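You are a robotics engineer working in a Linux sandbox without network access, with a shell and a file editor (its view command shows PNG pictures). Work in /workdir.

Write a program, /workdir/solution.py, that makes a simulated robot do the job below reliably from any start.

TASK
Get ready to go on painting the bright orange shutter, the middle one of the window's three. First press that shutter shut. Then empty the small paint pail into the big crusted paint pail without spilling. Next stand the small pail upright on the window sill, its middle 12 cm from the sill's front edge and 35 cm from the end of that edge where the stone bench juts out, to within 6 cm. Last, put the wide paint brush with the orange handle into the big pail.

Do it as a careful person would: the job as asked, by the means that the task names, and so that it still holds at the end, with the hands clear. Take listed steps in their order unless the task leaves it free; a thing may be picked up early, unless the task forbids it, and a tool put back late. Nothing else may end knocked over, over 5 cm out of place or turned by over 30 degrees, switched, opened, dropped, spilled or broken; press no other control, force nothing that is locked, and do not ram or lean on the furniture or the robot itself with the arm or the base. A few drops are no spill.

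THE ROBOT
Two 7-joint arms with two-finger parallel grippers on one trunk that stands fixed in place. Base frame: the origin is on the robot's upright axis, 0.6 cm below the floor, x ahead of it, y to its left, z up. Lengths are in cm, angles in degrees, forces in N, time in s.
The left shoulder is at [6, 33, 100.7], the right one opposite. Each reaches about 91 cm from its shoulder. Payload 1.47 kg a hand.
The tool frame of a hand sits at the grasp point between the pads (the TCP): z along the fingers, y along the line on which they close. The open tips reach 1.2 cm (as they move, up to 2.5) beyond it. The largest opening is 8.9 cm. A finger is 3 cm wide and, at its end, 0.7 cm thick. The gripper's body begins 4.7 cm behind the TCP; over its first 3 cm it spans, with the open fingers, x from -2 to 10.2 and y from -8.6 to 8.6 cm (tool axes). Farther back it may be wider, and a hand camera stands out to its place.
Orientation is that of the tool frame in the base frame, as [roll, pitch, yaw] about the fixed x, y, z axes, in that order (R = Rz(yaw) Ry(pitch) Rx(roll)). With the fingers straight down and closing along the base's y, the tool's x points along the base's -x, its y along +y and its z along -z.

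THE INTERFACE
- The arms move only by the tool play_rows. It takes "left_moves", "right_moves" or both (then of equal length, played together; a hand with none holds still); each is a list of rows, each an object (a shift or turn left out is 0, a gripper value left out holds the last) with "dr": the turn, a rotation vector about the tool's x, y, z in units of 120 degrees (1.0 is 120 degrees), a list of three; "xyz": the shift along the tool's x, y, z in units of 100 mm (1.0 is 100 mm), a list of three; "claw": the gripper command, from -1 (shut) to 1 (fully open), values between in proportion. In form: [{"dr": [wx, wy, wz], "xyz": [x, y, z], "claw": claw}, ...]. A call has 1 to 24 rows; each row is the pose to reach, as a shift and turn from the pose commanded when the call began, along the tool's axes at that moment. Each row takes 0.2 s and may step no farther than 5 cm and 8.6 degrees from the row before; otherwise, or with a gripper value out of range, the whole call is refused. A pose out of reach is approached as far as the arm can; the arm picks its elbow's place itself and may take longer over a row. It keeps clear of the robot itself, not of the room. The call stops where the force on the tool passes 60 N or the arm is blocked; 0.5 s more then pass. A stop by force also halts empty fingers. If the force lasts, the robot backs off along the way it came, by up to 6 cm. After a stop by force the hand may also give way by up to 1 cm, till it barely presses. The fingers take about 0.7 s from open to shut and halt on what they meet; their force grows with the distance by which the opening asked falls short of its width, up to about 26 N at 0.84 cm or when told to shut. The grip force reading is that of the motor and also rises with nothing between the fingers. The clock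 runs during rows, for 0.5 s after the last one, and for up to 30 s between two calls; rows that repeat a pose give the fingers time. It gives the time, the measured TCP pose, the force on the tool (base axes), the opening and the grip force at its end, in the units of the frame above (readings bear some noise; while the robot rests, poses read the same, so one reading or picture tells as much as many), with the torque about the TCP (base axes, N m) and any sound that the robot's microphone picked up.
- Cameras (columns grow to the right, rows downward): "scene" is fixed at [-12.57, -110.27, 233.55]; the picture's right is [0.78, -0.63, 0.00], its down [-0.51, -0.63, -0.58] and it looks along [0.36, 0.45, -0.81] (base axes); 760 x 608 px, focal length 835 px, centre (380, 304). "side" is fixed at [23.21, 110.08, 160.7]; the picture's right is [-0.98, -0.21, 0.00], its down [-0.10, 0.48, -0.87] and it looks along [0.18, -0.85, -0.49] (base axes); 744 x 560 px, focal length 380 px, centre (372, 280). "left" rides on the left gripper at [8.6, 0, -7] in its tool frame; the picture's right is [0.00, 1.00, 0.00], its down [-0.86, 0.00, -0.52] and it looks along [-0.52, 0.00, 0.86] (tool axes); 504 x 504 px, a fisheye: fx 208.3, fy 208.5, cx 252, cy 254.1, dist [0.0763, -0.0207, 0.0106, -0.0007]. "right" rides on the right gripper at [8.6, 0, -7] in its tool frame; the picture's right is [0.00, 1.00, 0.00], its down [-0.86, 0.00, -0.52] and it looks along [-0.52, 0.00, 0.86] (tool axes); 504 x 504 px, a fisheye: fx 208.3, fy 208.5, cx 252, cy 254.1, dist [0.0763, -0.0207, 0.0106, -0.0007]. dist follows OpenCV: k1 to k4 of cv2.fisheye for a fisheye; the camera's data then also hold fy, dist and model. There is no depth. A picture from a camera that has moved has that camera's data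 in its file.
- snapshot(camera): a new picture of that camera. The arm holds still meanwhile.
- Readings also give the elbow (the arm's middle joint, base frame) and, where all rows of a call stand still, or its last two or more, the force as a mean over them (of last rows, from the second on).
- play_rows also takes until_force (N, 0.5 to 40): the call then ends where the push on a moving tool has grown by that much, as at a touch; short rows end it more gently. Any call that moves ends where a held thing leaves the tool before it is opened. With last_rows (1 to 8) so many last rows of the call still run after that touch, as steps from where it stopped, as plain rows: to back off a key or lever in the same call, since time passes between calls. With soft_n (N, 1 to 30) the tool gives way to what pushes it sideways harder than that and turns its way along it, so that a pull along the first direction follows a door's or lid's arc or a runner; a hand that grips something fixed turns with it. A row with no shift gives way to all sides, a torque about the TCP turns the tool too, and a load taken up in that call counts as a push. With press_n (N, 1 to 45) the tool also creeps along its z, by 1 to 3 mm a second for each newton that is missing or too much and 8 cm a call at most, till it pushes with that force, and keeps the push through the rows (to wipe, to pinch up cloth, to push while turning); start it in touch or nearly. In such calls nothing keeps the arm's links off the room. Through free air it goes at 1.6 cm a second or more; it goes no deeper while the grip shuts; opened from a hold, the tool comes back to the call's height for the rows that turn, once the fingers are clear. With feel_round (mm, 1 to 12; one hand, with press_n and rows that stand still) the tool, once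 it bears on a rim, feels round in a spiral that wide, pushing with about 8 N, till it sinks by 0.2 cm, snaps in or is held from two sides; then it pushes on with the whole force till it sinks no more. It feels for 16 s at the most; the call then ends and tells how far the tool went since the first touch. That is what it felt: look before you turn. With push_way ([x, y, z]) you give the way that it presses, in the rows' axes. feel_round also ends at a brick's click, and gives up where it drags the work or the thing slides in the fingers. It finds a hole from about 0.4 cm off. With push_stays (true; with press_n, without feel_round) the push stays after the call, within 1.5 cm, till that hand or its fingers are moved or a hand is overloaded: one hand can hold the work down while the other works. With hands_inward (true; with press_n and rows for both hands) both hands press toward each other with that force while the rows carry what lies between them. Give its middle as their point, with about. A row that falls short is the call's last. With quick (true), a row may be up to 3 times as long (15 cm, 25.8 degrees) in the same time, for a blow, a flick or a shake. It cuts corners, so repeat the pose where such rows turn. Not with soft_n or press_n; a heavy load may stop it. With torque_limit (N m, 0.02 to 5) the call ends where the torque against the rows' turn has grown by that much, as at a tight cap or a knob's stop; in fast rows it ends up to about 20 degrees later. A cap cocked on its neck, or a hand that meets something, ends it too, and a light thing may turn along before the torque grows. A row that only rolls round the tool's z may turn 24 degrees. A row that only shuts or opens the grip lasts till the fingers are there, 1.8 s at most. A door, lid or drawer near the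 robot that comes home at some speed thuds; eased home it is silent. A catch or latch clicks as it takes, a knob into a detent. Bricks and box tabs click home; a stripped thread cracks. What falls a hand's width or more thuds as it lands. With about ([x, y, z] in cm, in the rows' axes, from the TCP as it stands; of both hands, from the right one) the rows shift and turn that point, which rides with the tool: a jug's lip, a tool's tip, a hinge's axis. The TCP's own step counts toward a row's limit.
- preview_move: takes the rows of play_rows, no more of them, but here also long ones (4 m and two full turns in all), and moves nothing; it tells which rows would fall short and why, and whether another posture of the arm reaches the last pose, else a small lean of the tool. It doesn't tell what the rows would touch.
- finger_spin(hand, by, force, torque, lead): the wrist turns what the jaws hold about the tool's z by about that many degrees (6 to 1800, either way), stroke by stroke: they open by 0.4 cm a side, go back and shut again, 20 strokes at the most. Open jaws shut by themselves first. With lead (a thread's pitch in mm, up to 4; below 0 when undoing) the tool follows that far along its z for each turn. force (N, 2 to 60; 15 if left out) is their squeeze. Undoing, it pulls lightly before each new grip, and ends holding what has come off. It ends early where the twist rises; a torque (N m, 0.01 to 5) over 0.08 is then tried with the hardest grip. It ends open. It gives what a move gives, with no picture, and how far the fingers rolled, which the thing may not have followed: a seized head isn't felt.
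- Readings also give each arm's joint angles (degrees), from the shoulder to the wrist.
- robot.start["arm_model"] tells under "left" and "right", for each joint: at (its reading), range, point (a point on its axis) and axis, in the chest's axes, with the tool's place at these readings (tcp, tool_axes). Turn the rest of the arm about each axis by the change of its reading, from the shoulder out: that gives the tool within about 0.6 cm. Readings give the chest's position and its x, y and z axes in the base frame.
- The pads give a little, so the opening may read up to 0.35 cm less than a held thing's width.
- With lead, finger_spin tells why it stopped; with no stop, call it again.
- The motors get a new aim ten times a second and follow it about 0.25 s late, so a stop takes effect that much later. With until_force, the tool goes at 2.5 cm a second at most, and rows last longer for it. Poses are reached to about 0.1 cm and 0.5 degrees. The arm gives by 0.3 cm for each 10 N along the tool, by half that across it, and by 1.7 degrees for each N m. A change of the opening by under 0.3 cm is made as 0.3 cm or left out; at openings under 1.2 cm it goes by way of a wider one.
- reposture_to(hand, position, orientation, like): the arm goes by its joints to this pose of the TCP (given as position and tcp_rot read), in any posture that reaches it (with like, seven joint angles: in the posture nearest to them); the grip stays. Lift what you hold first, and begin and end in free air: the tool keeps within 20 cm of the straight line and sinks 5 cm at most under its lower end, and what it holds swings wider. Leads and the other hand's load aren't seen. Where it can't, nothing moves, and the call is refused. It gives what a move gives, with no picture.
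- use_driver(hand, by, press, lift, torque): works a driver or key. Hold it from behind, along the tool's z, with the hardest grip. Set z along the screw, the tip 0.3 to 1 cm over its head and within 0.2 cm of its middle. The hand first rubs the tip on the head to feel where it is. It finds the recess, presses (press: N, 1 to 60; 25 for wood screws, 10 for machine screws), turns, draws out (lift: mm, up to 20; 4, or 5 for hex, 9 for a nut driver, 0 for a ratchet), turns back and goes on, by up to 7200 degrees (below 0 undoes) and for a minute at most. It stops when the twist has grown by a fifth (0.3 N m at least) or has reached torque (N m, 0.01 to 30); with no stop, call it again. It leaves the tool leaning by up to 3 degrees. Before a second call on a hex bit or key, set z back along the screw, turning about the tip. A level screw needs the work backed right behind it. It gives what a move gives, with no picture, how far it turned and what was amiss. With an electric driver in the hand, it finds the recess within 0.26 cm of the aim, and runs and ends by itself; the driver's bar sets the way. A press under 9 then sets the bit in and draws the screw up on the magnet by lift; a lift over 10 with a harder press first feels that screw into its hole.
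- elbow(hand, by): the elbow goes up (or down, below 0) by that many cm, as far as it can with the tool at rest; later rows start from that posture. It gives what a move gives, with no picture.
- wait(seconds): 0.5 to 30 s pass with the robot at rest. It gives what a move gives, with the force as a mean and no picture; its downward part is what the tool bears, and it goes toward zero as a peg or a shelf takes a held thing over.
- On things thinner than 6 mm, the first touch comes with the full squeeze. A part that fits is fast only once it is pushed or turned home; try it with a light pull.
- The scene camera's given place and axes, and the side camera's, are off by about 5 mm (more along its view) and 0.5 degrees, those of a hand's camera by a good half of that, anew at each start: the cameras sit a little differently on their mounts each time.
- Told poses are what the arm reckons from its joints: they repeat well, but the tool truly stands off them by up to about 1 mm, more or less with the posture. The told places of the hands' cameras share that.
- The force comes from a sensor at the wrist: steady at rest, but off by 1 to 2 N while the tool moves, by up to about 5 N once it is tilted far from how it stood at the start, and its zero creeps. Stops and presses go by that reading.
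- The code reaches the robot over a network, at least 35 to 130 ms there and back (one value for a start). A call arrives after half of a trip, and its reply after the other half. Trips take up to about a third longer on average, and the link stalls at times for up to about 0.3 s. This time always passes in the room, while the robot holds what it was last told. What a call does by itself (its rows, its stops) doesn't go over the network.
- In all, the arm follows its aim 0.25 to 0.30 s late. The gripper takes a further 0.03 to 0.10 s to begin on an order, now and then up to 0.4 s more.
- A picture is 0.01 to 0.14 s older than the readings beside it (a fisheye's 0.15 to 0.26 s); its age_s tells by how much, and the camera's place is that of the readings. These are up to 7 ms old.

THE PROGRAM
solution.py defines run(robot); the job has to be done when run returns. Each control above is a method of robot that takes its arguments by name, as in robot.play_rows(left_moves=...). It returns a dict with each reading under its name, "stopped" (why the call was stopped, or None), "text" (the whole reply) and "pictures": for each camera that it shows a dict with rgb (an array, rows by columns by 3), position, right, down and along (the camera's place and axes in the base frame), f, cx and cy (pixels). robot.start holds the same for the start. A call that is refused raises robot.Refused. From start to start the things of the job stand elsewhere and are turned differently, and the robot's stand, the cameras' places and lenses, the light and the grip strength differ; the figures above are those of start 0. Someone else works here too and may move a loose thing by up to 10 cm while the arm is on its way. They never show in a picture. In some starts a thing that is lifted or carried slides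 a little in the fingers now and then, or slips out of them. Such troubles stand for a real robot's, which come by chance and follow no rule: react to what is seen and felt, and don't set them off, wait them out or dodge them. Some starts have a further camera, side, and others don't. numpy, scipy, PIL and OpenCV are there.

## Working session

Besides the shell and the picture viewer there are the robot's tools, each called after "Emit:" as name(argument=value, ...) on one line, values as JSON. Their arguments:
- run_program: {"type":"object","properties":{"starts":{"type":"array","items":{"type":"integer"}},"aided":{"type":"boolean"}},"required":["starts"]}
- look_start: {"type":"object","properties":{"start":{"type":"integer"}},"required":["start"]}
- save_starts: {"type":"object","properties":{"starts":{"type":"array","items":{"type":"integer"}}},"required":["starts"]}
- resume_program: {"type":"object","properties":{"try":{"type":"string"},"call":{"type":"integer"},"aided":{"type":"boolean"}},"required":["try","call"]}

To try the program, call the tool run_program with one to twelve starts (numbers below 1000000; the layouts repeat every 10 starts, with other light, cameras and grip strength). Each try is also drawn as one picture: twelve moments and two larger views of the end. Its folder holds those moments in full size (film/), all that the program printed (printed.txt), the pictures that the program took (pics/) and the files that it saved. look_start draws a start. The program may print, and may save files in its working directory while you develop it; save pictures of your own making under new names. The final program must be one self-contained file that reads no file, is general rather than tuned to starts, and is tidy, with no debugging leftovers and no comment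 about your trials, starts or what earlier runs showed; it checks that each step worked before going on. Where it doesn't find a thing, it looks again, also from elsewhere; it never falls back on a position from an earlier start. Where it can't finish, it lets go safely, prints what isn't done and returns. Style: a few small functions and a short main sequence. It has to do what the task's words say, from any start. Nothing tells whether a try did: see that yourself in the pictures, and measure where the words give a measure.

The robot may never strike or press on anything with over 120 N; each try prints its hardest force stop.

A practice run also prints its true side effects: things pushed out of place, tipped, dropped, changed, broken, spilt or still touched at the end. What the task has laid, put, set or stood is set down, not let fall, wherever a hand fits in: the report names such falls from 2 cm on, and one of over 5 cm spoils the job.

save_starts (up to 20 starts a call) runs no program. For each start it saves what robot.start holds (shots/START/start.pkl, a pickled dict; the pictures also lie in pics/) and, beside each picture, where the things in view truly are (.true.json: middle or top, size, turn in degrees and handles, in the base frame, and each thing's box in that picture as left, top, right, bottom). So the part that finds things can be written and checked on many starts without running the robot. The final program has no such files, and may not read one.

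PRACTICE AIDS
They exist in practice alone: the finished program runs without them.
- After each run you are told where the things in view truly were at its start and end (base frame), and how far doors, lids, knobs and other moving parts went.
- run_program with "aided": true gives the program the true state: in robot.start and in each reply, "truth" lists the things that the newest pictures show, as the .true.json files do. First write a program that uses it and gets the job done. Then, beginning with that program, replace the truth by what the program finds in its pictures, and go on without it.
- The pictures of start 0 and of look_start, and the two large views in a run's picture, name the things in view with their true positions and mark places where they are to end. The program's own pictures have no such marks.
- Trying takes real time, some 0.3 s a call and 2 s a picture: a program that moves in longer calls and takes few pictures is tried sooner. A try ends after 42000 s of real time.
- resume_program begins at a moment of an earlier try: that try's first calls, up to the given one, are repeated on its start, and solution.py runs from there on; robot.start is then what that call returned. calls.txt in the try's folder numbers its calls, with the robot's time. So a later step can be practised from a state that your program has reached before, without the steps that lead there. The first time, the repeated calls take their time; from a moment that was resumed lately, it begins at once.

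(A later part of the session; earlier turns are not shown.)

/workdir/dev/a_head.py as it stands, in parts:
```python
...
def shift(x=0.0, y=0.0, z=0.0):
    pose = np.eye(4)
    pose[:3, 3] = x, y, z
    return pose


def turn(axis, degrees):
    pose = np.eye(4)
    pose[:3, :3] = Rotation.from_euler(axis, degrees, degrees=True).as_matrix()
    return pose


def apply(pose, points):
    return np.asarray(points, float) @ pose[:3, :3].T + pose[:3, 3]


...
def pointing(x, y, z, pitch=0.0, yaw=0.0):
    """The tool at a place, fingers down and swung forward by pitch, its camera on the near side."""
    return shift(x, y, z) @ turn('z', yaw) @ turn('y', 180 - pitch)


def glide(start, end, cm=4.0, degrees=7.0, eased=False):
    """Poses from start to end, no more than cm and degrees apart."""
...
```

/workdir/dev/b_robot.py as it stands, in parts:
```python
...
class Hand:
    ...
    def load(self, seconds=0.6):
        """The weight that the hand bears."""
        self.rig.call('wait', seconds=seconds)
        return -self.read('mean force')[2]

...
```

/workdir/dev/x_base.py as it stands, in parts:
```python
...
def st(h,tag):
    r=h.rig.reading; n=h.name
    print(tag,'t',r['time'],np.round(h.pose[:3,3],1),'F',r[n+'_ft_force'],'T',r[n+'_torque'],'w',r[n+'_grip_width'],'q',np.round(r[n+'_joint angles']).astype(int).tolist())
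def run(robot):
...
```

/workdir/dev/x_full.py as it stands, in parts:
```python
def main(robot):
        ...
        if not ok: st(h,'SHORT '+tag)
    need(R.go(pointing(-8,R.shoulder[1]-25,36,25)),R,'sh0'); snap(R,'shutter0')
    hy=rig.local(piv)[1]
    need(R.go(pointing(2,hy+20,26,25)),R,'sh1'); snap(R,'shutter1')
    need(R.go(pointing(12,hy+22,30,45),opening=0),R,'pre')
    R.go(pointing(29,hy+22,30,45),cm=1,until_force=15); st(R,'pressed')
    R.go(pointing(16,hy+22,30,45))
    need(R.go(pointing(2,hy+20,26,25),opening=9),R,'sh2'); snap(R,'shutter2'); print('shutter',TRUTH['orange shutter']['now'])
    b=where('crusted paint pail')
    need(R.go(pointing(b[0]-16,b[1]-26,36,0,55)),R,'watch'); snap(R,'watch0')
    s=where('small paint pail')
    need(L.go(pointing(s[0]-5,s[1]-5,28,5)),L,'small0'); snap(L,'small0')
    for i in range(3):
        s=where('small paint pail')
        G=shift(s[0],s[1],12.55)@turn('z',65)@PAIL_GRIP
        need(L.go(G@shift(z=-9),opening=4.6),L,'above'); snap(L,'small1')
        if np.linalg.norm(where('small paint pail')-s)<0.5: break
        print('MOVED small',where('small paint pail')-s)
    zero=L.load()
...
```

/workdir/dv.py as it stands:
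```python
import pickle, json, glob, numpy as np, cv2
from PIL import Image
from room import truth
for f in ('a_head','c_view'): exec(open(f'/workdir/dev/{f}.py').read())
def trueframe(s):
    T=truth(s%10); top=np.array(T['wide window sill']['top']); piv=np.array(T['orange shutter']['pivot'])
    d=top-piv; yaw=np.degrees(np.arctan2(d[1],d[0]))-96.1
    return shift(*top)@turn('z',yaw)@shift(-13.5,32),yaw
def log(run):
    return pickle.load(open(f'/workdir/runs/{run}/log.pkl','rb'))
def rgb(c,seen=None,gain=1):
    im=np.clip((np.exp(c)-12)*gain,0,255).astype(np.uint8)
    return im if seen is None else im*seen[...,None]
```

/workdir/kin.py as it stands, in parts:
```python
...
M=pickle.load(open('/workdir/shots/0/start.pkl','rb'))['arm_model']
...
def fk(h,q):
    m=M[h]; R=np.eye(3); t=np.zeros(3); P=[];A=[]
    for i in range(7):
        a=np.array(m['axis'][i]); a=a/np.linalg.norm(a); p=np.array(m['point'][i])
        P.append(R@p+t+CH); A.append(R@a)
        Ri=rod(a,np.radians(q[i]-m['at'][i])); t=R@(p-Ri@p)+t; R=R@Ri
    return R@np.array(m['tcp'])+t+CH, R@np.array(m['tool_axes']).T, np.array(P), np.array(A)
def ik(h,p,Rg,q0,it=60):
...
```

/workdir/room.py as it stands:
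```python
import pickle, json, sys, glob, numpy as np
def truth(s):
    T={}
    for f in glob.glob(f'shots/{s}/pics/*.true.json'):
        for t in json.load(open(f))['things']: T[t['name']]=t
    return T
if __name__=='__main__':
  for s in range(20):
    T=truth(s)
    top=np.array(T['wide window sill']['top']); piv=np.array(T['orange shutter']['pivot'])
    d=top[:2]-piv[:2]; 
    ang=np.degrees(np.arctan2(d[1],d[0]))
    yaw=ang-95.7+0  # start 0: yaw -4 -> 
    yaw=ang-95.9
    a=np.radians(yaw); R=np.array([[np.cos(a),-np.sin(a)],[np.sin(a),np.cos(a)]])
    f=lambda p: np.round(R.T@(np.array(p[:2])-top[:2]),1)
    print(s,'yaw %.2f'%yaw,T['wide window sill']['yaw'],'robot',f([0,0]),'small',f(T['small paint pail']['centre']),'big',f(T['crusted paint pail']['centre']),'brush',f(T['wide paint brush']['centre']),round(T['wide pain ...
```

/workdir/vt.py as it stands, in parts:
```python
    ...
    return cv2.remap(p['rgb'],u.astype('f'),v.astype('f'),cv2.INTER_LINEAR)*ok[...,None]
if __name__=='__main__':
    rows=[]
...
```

```bash
cd /workdir; cat > simarm.py <<'E'
from dv import *
import kin
class Sim:
    def __init__(s,name,start,F):
        s.name=name; s.q=np.array(start[name+'_joint angles'],float); s.F=F; s.rg=np.array(kin.M[name]['range']); s.worst=np.full(7,999.); s.err=0
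    @property
    def pose(s):
        x,R,_,_=kin.fk(s.name,s.q); P=np.eye(4); P[:3,:3]=R; P[:3,3]=x; return np.linalg.inv(s.F)@P
    @property
    def shoulder(s): return apply(np.linalg.inv(s.F),[6,33 if s.name=='left' else -33,100.7])
    def follow(s,poses):
        for P in poses:
            P=s.F@P; s.q,e=kin.ik(s.name,P[:3,3],P[:3,:3],s.q,25); s.err=max(s.err,e)
            s.worst=np.minimum(s.worst,np.minimum(s.q-s.rg[:,0],s.rg[:,1]-s.q))
    def go(s,P): s.follow(glide(s.pose,P,4,7))
    def like(s,P,q):
        P=s.F@P; s.q,e=kin.ik(s.name,P[:3,3],P[:3,:3],q,200)
    def rep(s,tag):
        r=f"{tag} q{np.round(s.q).astype(int).tolist()} m{s.worst.min():.0f}(j{s.worst.argmin()+1}) e{s.err:.1f}"; s.worst[:]=999; s.err=0; return r
def start(n): return pickle.load(open(f'/workdir/shots/{n}/start.pkl','rb'))
if __name__=='__main__':
    F,yaw=trueframe(3); R=Sim('right',start(3),F)
    R.go(np.linalg.inv(F)@shift(-6)@F@R.pose); R.go(pointing(-8,R.shoulder[1]-25,36,25)); print(R.rep('sh0')); R.go(pointing(-3.8,-132.7,31.9,25)); print(R.rep('real [68, -116, -33, 125, -85, 126, -176]'))
    F,yaw=trueframe(1); R=Sim('right',start(1),F)
    R.go(np.linalg.inv(F)@shift(-6)@F@R.pose); R.go(pointing(-8,R.shoulder[1]-25,36,25)); print(R.rep('real [-22, -14, -10, 119, 14, 56, 139]')); R.go(pointing(2,-143.3,26,25)); print(R.rep('real [-24, 15, -12, 102, 26, 46, 127]'))
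    R.go(pointing(11,-133.5,30,45));print(R.rep('real [-18, 11, -3, 109, 47, 24, 119]')); R.go(pointing(25.8,-133.5,30,45));print(R.rep('real [-12, 39, -8, 70, 35, 32, 138]'))
    L=Sim('left',start(1),F); L.go(pointing(9.2,-42,28,5)); print(L.rep('real [121, -74, -68, 90, -76, 106, -141]'))
E
python3 simarm.py; python3 - <<'E'
import pickle
for s in range(10):
    d=pickle.load(open(f'/workdir/shots/{s}/start.pkl','rb')); print(s,d['right_joint angles'],d['arm_model']['right']['axis'][0],d['arm_model']['right']['axis'][6])
E
```

```text
sh0 q[50, -102, -36, 133, -63, 112, -169] m6(j7) e0.0
real [68, -116, -33, 125, -85, 126, -176] q[61, -111, -39, 125, -81, 118, -173] m2(j7) e1.3
real [-22, -14, -10, 119, 14, 56, 139] q[-21, -15, -11, 119, 14, 55, 139] m36(j7) e0.0
real [-24, 15, -12, 102, 26, 46, 127] q[-22, 15, -14, 102, 26, 46, 127] m39(j7) e0.0
real [-18, 11, -3, 109, 47, 24, 119] q[-17, 11, -4, 109, 46, 24, 119] m49(j7) e0.0
real [-12, 39, -8, 70, 35, 32, 138] q[-13, 39, -7, 70, 35, 32, 137] m38(j7) e0.0
real [121, -74, -68, 90, -76, 106, -141] q[117, -60, -80, 91, -62, 94, -145] m30(j7) e0.0
0 [-46.5, -6.9, -14.9, 80.0, -1.9, 106.5, 118.1] [0.0, 0.0, 1.0] [-0.0001, -0.0009, -1.0]
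1 [-28.5, -7.1, -18.5, 80.0, -2.4, 106.8, 132.3] [0.0, 0.0, 1.0] [-0.0012, 0.0002, -1.0]
2 [-45.7, -6.9, -14.2, 80.0, -1.8, 106.6, 119.7] [0.0, 0.0, 1.0] [0.0005, -0.001, -1.0]
3 [65.1, -41.8, -29.8, 98.8, -21.9, 117.2, -148.4] [0.0, 0.0, 1.0] [0.0013, 0.0005, -1.0]
4 [65.1, -41.9, -29.8, 98.8, -21.9, 117.3, -148.4] [0.0, 0.0, 1.0] [0.0009, 0.0006, -1.0]
5 [-43.8, -6.8, -12.6, 79.9, -1.7, 106.5, 123.3] [0.0, 0.0, 1.0] [0.0004, -0.004, -1.0]
6 [-26.5, -7.0, -18.8, 79.9, -2.4, 106.7, 134.1] [0.0, 0.0, 1.0] [-0.0006, -0.0001, -1.0]
7 [-36.8, -6.9, -16.7, 79.9, -2.0, 106.7, 125.9] [0.0, 0.0, 1.0] [0.0001, 0.0002, -1.0]
8 [65.1, -41.9, -29.8, 98.9, -21.9, 117.2, -148.4] [0.0, 0.0, 1.0] [-0.0001, -0.0005, -1.0]
9 [65.0, -41.8, -29.8, 98.9, -21.8, 117.2, -148.5] [0.0, 0.0, 1.0] [-0.0016, 0.001, -1.0]
```

```bash
cd /workdir; cat > t3.py <<'E'
from simarm import *
import sys
def facing(x,y,z,pitch=0,yaw=0): return pointing(x,y,z,pitch,yaw)@turn('z',180)
def PG(beta=20): return shift(-7.7,0,-0.65) @ turn('y',-15) @ turn('z',-90) @ shift(-0.5) @ turn('y',180-beta) @ turn('z',180) @ shift(z=2.15)
def pour(b,t,G,phi=90):
    ahead=np.interp(t,[0,25,50,90],[14,4,1,0]); side=np.interp(t,[25,50,90],[4,3,2])
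    h=16.05+max(3,12.55*np.cos(np.radians(t))-1.2*np.sin(np.radians(t))+2.5)
    return shift(b[0],b[1],h)@turn('z',phi)@shift(ahead,side)@turn('y',t)@shift(-7.7)@G
def BG(tilt): return shift(0.2,0,0.2)@turn('y',180-tilt)@turn('z',180)@shift(1.5,0,-2.35)
def neutral(H,P):
    w=apply(H.F@P,[0,0,-24.7])-apply(H.F,H.shoulder); az=np.degrees(np.arctan2(w[1],w[0]))*(1 if H.name=='right' else -1)
    H.like(P,[az,-10,0,110,0,80,az])
def left(F,s,b,beta=20,az=65,phi=90):
    L=Sim('left',start(0),F); out=[]; G=PG(beta)
    neutral(L,facing(s[0]-10,s[1]-3,30,20)); out.append(L.rep('look'))
    P=shift(s[0],s[1],12.55)@turn('z',az)@G
    L.go(P@shift(z=-9)); L.go(P); out.append(L.rep('grasp')); L.go(shift(z=19)@P); L.go(pour(b,0,G,phi))
    L.follow([pour(b,t,G,phi) for t in range(5,31,5)]); out.append(L.rep('p30'))
    L.follow([pour(b,t,G,phi) for t in range(35,121,5)]); out.append(L.rep('p120'))
    L.follow([pour(b,t,G,phi) for t in range(115,-1,-5)]); P=shift(12,-35,12.55)@turn('z',az)@G
    L.go(shift(z=19)@P); L.go(P); L.go(P@shift(z=-9)); L.go(facing(2,-38,30,20)); out.append(L.rep('goal'))
    return out
def right(F,b,br,tilt=65):
    R=Sim('right',start(0),F); out=[]; hy=-163.4
    neutral(R,facing(0,R.shoulder[1]-22,42,40)); out.append(R.rep('ready'))
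    R.go(facing(4,hy+18,36,40)); R.go(facing(12,hy+22,40,68)); R.go(facing(26,hy+22,40,68)); out.append(R.rep('press'))
    R.go(facing(12,hy+22,40,68)); R.go(facing(4,hy+18,36,40)); R.go(facing(b[0]-10,b[1]-28,38,40,55)); out.append(R.rep('watch'))
    B=shift(br[0],br[1])@turn('z',br[2]); G=BG(tilt)
    R.go(B@facing(-4,0,22,35)); R.go(shift(z=8)@B@G); R.go(B@G); out.append(R.rep('brush'))
    v=np.r_[b,0]-R.shoulder; az=np.degrees(np.arctan2(v[1],v[0]))
    lean=lambda th,up: shift(b[0],b[1],16.05+up)@turn('z',az)@shift(-11.3)@turn('y',th)@shift(4.0)@G
    R.go(shift(z=4)@B@G); R.go(shift(8,br[1],28)@turn('z',br[2])@turn('y',40)@G); R.go(lean(40,14)); out.append(R.rep('over'))
    R.go(lean(58,3)); R.go(lean(58,0)); out.append(R.rep('in'))
    return out
def layouts(n=0):
    for k in range(10):
        F,yaw=trueframe(k); T=truth(k); loc=lambda n: apply(np.linalg.inv(F),T[n]['centre'])[:2]
        yield k,F,loc('small paint pail'),loc('crusted paint pail'),(6.2,-139.8,27.6)
    rs=np.random.RandomState(1)
    for k in range(n):
        F,_=trueframe([1,4,6,9,3][k%5]); s=np.array([rs.uniform(8.5,19.5),rs.uniform(-50,-30)]); b=np.array([rs.uniform(9,15),rs.uniform(-88,-65)])
        a=rs.uniform(0,6.28)
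        yield f'r{[1,4,6,9,3][k%5]} {s.round()} {b.round()}',F,s,b,(6.2+abs(5*np.cos(a)),-139.8+9*np.sin(a),27.6)
if __name__=='__main__':
    for k,F,s,b,br in layouts():
        if k in (0,1,3,4,6): print(k,'L',' | '.join(left(F,s,b))); print(k,'R',' | '.join(right(F,b,br)))
E
python3 t3.py | tr -d ' ' | sed 's/|/  /g'
```

```text
0Llookq[12,-27,0,139,-3,48,9]m999(j1)e0.0  graspq[7,9,4,140,-47,10,23]m35(j4)e0.0  p30q[15,20,39,89,-21,52,58]m40(j4)e0.0  p120q[-56,100,102,132,55,-2,-50]m18(j2)e0.0  goalq[-1,-30,6,142,4,48,-2]m23(j2)e0.0
0Rreadyq[-49,-38,-1,134,32,58,-58]m999(j1)e0.0  pressq[-39,16,-7,95,82,39,-96]m49(j4)e0.0  watchq[-28,-37,7,137,45,72,-84]m44(j4)e0.0  brushq[-61,45,-11,108,80,76,-151]m24(j7)e0.0  overq[-15,-19,42,130,21,41,-15]m27(j7)e0.0  inq[-21,11,52,127,-13,40,10]m52(j4)e0.0
1Llookq[-7,-8,0,122,2,46,-5]m999(j1)e0.0  graspq[-2,21,-1,124,-21,11,-8]m51(j4)e0.0  p30q[16,30,23,71,-14,57,45]m58(j4)e0.0  p120q[-59,71,86,110,71,29,-48]m47(j2)e0.0  goalq[-11,-12,2,126,4,46,-9]m46(j4)e0.0
1Rreadyq[-25,-12,-2,115,26,44,-43]m999(j1)e0.0  pressq[-23,39,-1,63,66,27,-73]m66(j4)e0.0  watchq[-13,-3,13,109,41,58,-75]m69(j4)e0.0  brushq[-48,49,6,98,86,57,-143]m32(j7)e0.0  overq[23,19,11,91,-5,45,3]m35(j7)e0.0  inq[25,38,10,80,-7,55,4]m80(j2)e0.0
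3Llookq[21,-18,0,134,-8,45,23]m999(j1)e0.0  graspq[21,17,-1,130,-47,15,33]m44(j4)e0.0  p30q[40,33,27,68,-27,60,69]m50(j4)e0.0  p120q[-34,99,85,132,-38,-27,29]m19(j2)e0.0  goalq[19,-34,-7,147,-9,48,14]m28(j4)e0.0
3Rreadyq[-51,-40,-2,138,33,59,-60]m999(j1)e0.0  pressq[-42,18,-7,93,83,42,-98]m46(j4)e0.0  watchq[-39,-31,-3,133,39,82,-99]m48(j4)e0.0  brushq[-66,49,-9,101,76,77,-150]m25(j7)e0.0  overq[-17,-39,34,146,32,46,-24]m28(j7)e0.0  inq[-30,-12,52,146,17,36,-12]m35(j4)e0.0
4Llookq[-24,-50,-2,155,11,58,-36]m999(j1)e0.0  graspq[14,-8,-21,170,15,-7,-56]m7(j4)e0.0  p30q[-17,-41,53,131,42,55,14]m12(j4)e0.0  p120q[-5,-8,-7,159,98,100,-54]m22(j4)e0.0  goalq[-31,-35,-11,146,10,55,-51]m15(j4)e0.0
4Rreadyq[-86,-51,-2,141,38,85,-83]m999(j1)e0.0  pressq[-76,-47,36,149,102,48,-93]m15(j4)e0.0  watchq[-54,-91,18,154,65,112,-75]m15(j4)e0.0  brushq[-76,24,-4,158,79,66,-173]m2(j7)e3.4  overq[-48,-81,59,129,82,91,-51]m2(j7)e0.6  inq[-54,-84,78,125,84,91,-50]m32(j2)e0.0
6Llookq[-10,-74,0,163,3,70,-7]m999(j1)e0.0  graspq[-15,-24,21,179,-7,-2,-12]m2(j4)e3.6  p30q[-5,-21,43,127,17,45,35]m3(j4)e0.0  p120q[16,-10,-29,158,104,92,-56]m23(j4)e0.0  goalq[-13,-59,-16,157,-8,61,-18]m4(j4)e0.0
6Rreadyq[-49,-45,-3,139,34,64,-64]m999(j1)e0.0  pressq[-24,-5,-3,121,92,28,-104]m39(j4)e0.0  watchq[-16,-51,18,146,53,69,-74]m32(j4)e0.0  brushq[-42,35,-19,134,87,76,-166]m9(j7)e0.0  overq[-17,-15,62,125,23,39,-16]m13(j7)e0.0  inq[-8,25,60,119,-32,45,22]m57(j4)e0.0
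```

```bash
cd /workdir && ls && ls dev runs && cat dev/a_head.py dev/b_robot.py dev/c_view.py
```

```text
dev
dv.py
kin.py
mont.py
pics
room.py
runs
shots
showlog.py
simarm.py
solution.py
start0
t1.py
t2.py
t3.py
tab.py
v
vt.py
dev:
a_head.py
b_robot.py
c_view.py
cam.py
e1.py
e2.py
lib.py
x_base.py
x_data.py
x_full.py
x_sh.py

runs:
002_start0
003_start0
004_start1
005_start1
006_start1
006_start3
006_start4
"""Shut the orange shutter, empty the small pail into the big one, stand it on the sill, put the brush in."""
import cv2
import numpy as np
from scipy import ndimage, optimize
from scipy.spatial.transform import Rotation

# Lengths are in cm and angles in degrees. Once the sill is found, all places are in its frame:
# x from the front edge to the wall, y along the edge with 0 at the bench, z up from its top.
GOAL = np.array([12.0, -35.0])
SILL_DEPTH = 28.0
SHUTTER_WIDTH = 36.0
SMALL = dict(radius=8.35, height=12.55, bead=1.3)
BIG = dict(radius=12.85, height=16.05, bead=1.5)
JAW_SPAN = 8.9


class Trouble(Exception):
    """A step cannot be finished."""


# ---------------------------------------------------------------- poses

def shift(x=0.0, y=0.0, z=0.0):
    pose = np.eye(4)
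    pose[:3, 3] = x, y, z
    return pose


def turn(axis, degrees):
    pose = np.eye(4)
    pose[:3, :3] = Rotation.from_euler(axis, degrees, degrees=True).as_matrix()
    return pose


def apply(pose, points):
    return np.asarray(points, float) @ pose[:3, :3].T + pose[:3, 3]


def rotvec(pose):
    return Rotation.from_matrix(pose[:3, :3]).as_rotvec(degrees=True)


def apart(a, b):
    """Distance and angle between two poses."""
    step = np.linalg.inv(a) @ b
    return np.linalg.norm(step[:3, 3]), np.linalg.norm(rotvec(step))


def pointing(x, y, z, pitch=0.0, yaw=0.0):
    """The tool at a place, fingers down and swung forward by pitch, its camera on the near side."""
    return shift(x, y, z) @ turn('z', yaw) @ turn('y', 180 - pitch)


def glide(start, end, cm=4.0, degrees=7.0, eased=False):
    """Poses from start to end, no more than cm and degrees apart."""
    distance, angle = apart(start, end)
    count = max(1, int(np.ceil((1.5 if eased else 1.0) * max(distance / cm, angle / degrees))))
    step, poses = np.linalg.inv(start) @ end, []
    for share in np.arange(1, count + 1) / count:
        if eased:
            share = share * share * (3 - 2 * share)
        part = shift(*share * step[:3, 3])
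        part[:3, :3] = Rotation.from_rotvec(share * rotvec(step), degrees=True).as_matrix()
        poses.append(start @ part)
    return poses


# ---------------------------------------------------------------- the robot

class Rig:
    """The robot, its newest readings and the frame in which places are given."""

    def __init__(self, robot):
        self.robot, self.reading, self.frame = robot, robot.start, np.eye(4)
        self.left, self.right = Hand(self, 'left'), Hand(self, 'right')

    def call(self, control, **arguments):
        reply = getattr(self.robot, control)(**arguments)
        if 'left_position' in reply:
            self.reading = reply
        return reply

    def look(self, camera):
        return View(self.call('snapshot', camera=camera)['pictures'][camera], self.frame)

    def local(self, point):
        return apply(np.linalg.inv(self.frame), point)


class Hand:
    def __init__(self, rig, name):
        self.rig, self.name = rig, name

    def read(self, what):
        return np.array(self.rig.reading[f'{self.name}_{what}'], float)

    @property
    def pose(self):
        pose = shift(*self.read('position')) @ turn('xyz', self.read('tcp_rot'))
        return np.linalg.inv(self.rig.frame) @ pose

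    @property
    def shoulder(self):
        start = self.rig.robot.start
        return self.rig.local(np.add(start['chest position'], start['arm_model'][self.name]['point'][0]))

    def rows(self, poses, opening=None):
        here = np.linalg.inv(self.pose)
        claw = {} if opening is None else {'claw': min(1.0, 2 * opening / JAW_SPAN - 1)}
        rows = [dict(xyz=list((here @ pose)[:3, 3] / 10), dr=list(rotvec(here @ pose) / 120), **claw)
                for pose in poses]
        return {f'{self.name}_moves': rows}

    def reaches(self, *poses):
        """Whether the arm can pass through these poses from where it is."""
        reply = self.rig.call('preview_move', **self.rows(poses))
        return f'{self.name} hand would fall short' not in reply

    def follow(self, poses, opening=None, **options):
        """Play the poses; tell whether the last one was reached without a stop."""
        for first in range(0, len(poses), 24):
            part = poses[first:first + 24]
            stopped = self.rig.call('play_rows', **self.rows(part, opening), **options)['stopped']
            distance, angle = apart(self.pose, part[-1])
            if stopped or distance > 0.9 or angle > 1.5:
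                return False
        return True

    def go(self, pose, cm=4.0, degrees=7.0, eased=False, opening=None, **options):
        return self.follow(glide(self.pose, pose, cm, degrees, eased), opening, **options)

    def grip(self, opening):
        self.follow([self.pose] * 2, opening)
        return float(self.read('grip_width'))

    def load(self, seconds=0.6):
        """The weight that the hand bears."""
        self.rig.call('wait', seconds=seconds)
        return -self.read('mean force')[2]

    def look(self):
        return self.rig.look(self.name)


class View:
    """A picture with its camera, placed in the working frame."""

    def __init__(self, picture, frame):
        self.picture = picture
        self.camera = np.eye(4)
        self.camera[:3] = np.column_stack([picture[key] for key in ('right', 'down', 'along', 'position')])
        self.camera = np.linalg.inv(frame) @ self.camera
        self.position = self.camera[:3, 3]
        self.colour = np.log(cv2.GaussianBlur(picture['rgb'].astype(np.float32), (0, 0), 0.7) + 12)

    def project(self, points):
        """Column and row of each point, and whether it can be seen past the gripper."""
        pic = self.picture
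        x, y, z = np.moveaxis((points - self.position) @ self.camera[:3, :3], -1, 0)
        if pic.get('model') == 'fisheye':
            off_axis = np.hypot(x, y) + 1e-9
            angle = np.arctan2(off_axis, z)
            scale = angle * np.polyval([*pic['dist'][::-1], 1], angle ** 2) / off_axis
            seen = (angle < 1.08) & (y * scale < 0.62)
        else:
            scale, seen = 1 / np.maximum(z, 1e-3), z > 1
        column, row = pic['cx'] + pic['f'] * x * scale, pic['cy'] + pic.get('fy', pic['f']) * y * scale
        rows, columns = self.colour.shape[:2]
        return column, row, seen & (column > 1) & (column < columns - 2) & (row > 1) & (row < rows - 2)

    def sample(self, points):
        """Log colours at the points, and whether each is seen."""
        column, row, seen = self.project(points)
        where = [np.float32(c).reshape(len(c), -1) for c in (column, row)]
        return cv2.remap(self.colour, *where, cv2.INTER_LINEAR).reshape(points.shape), seen


def grid(xs, ys, z=0.0):
    x, y = np.meshgrid(xs, ys, indexing='ij')
    return np.stack([x, y, np.full_like(x, z)], -1)
```

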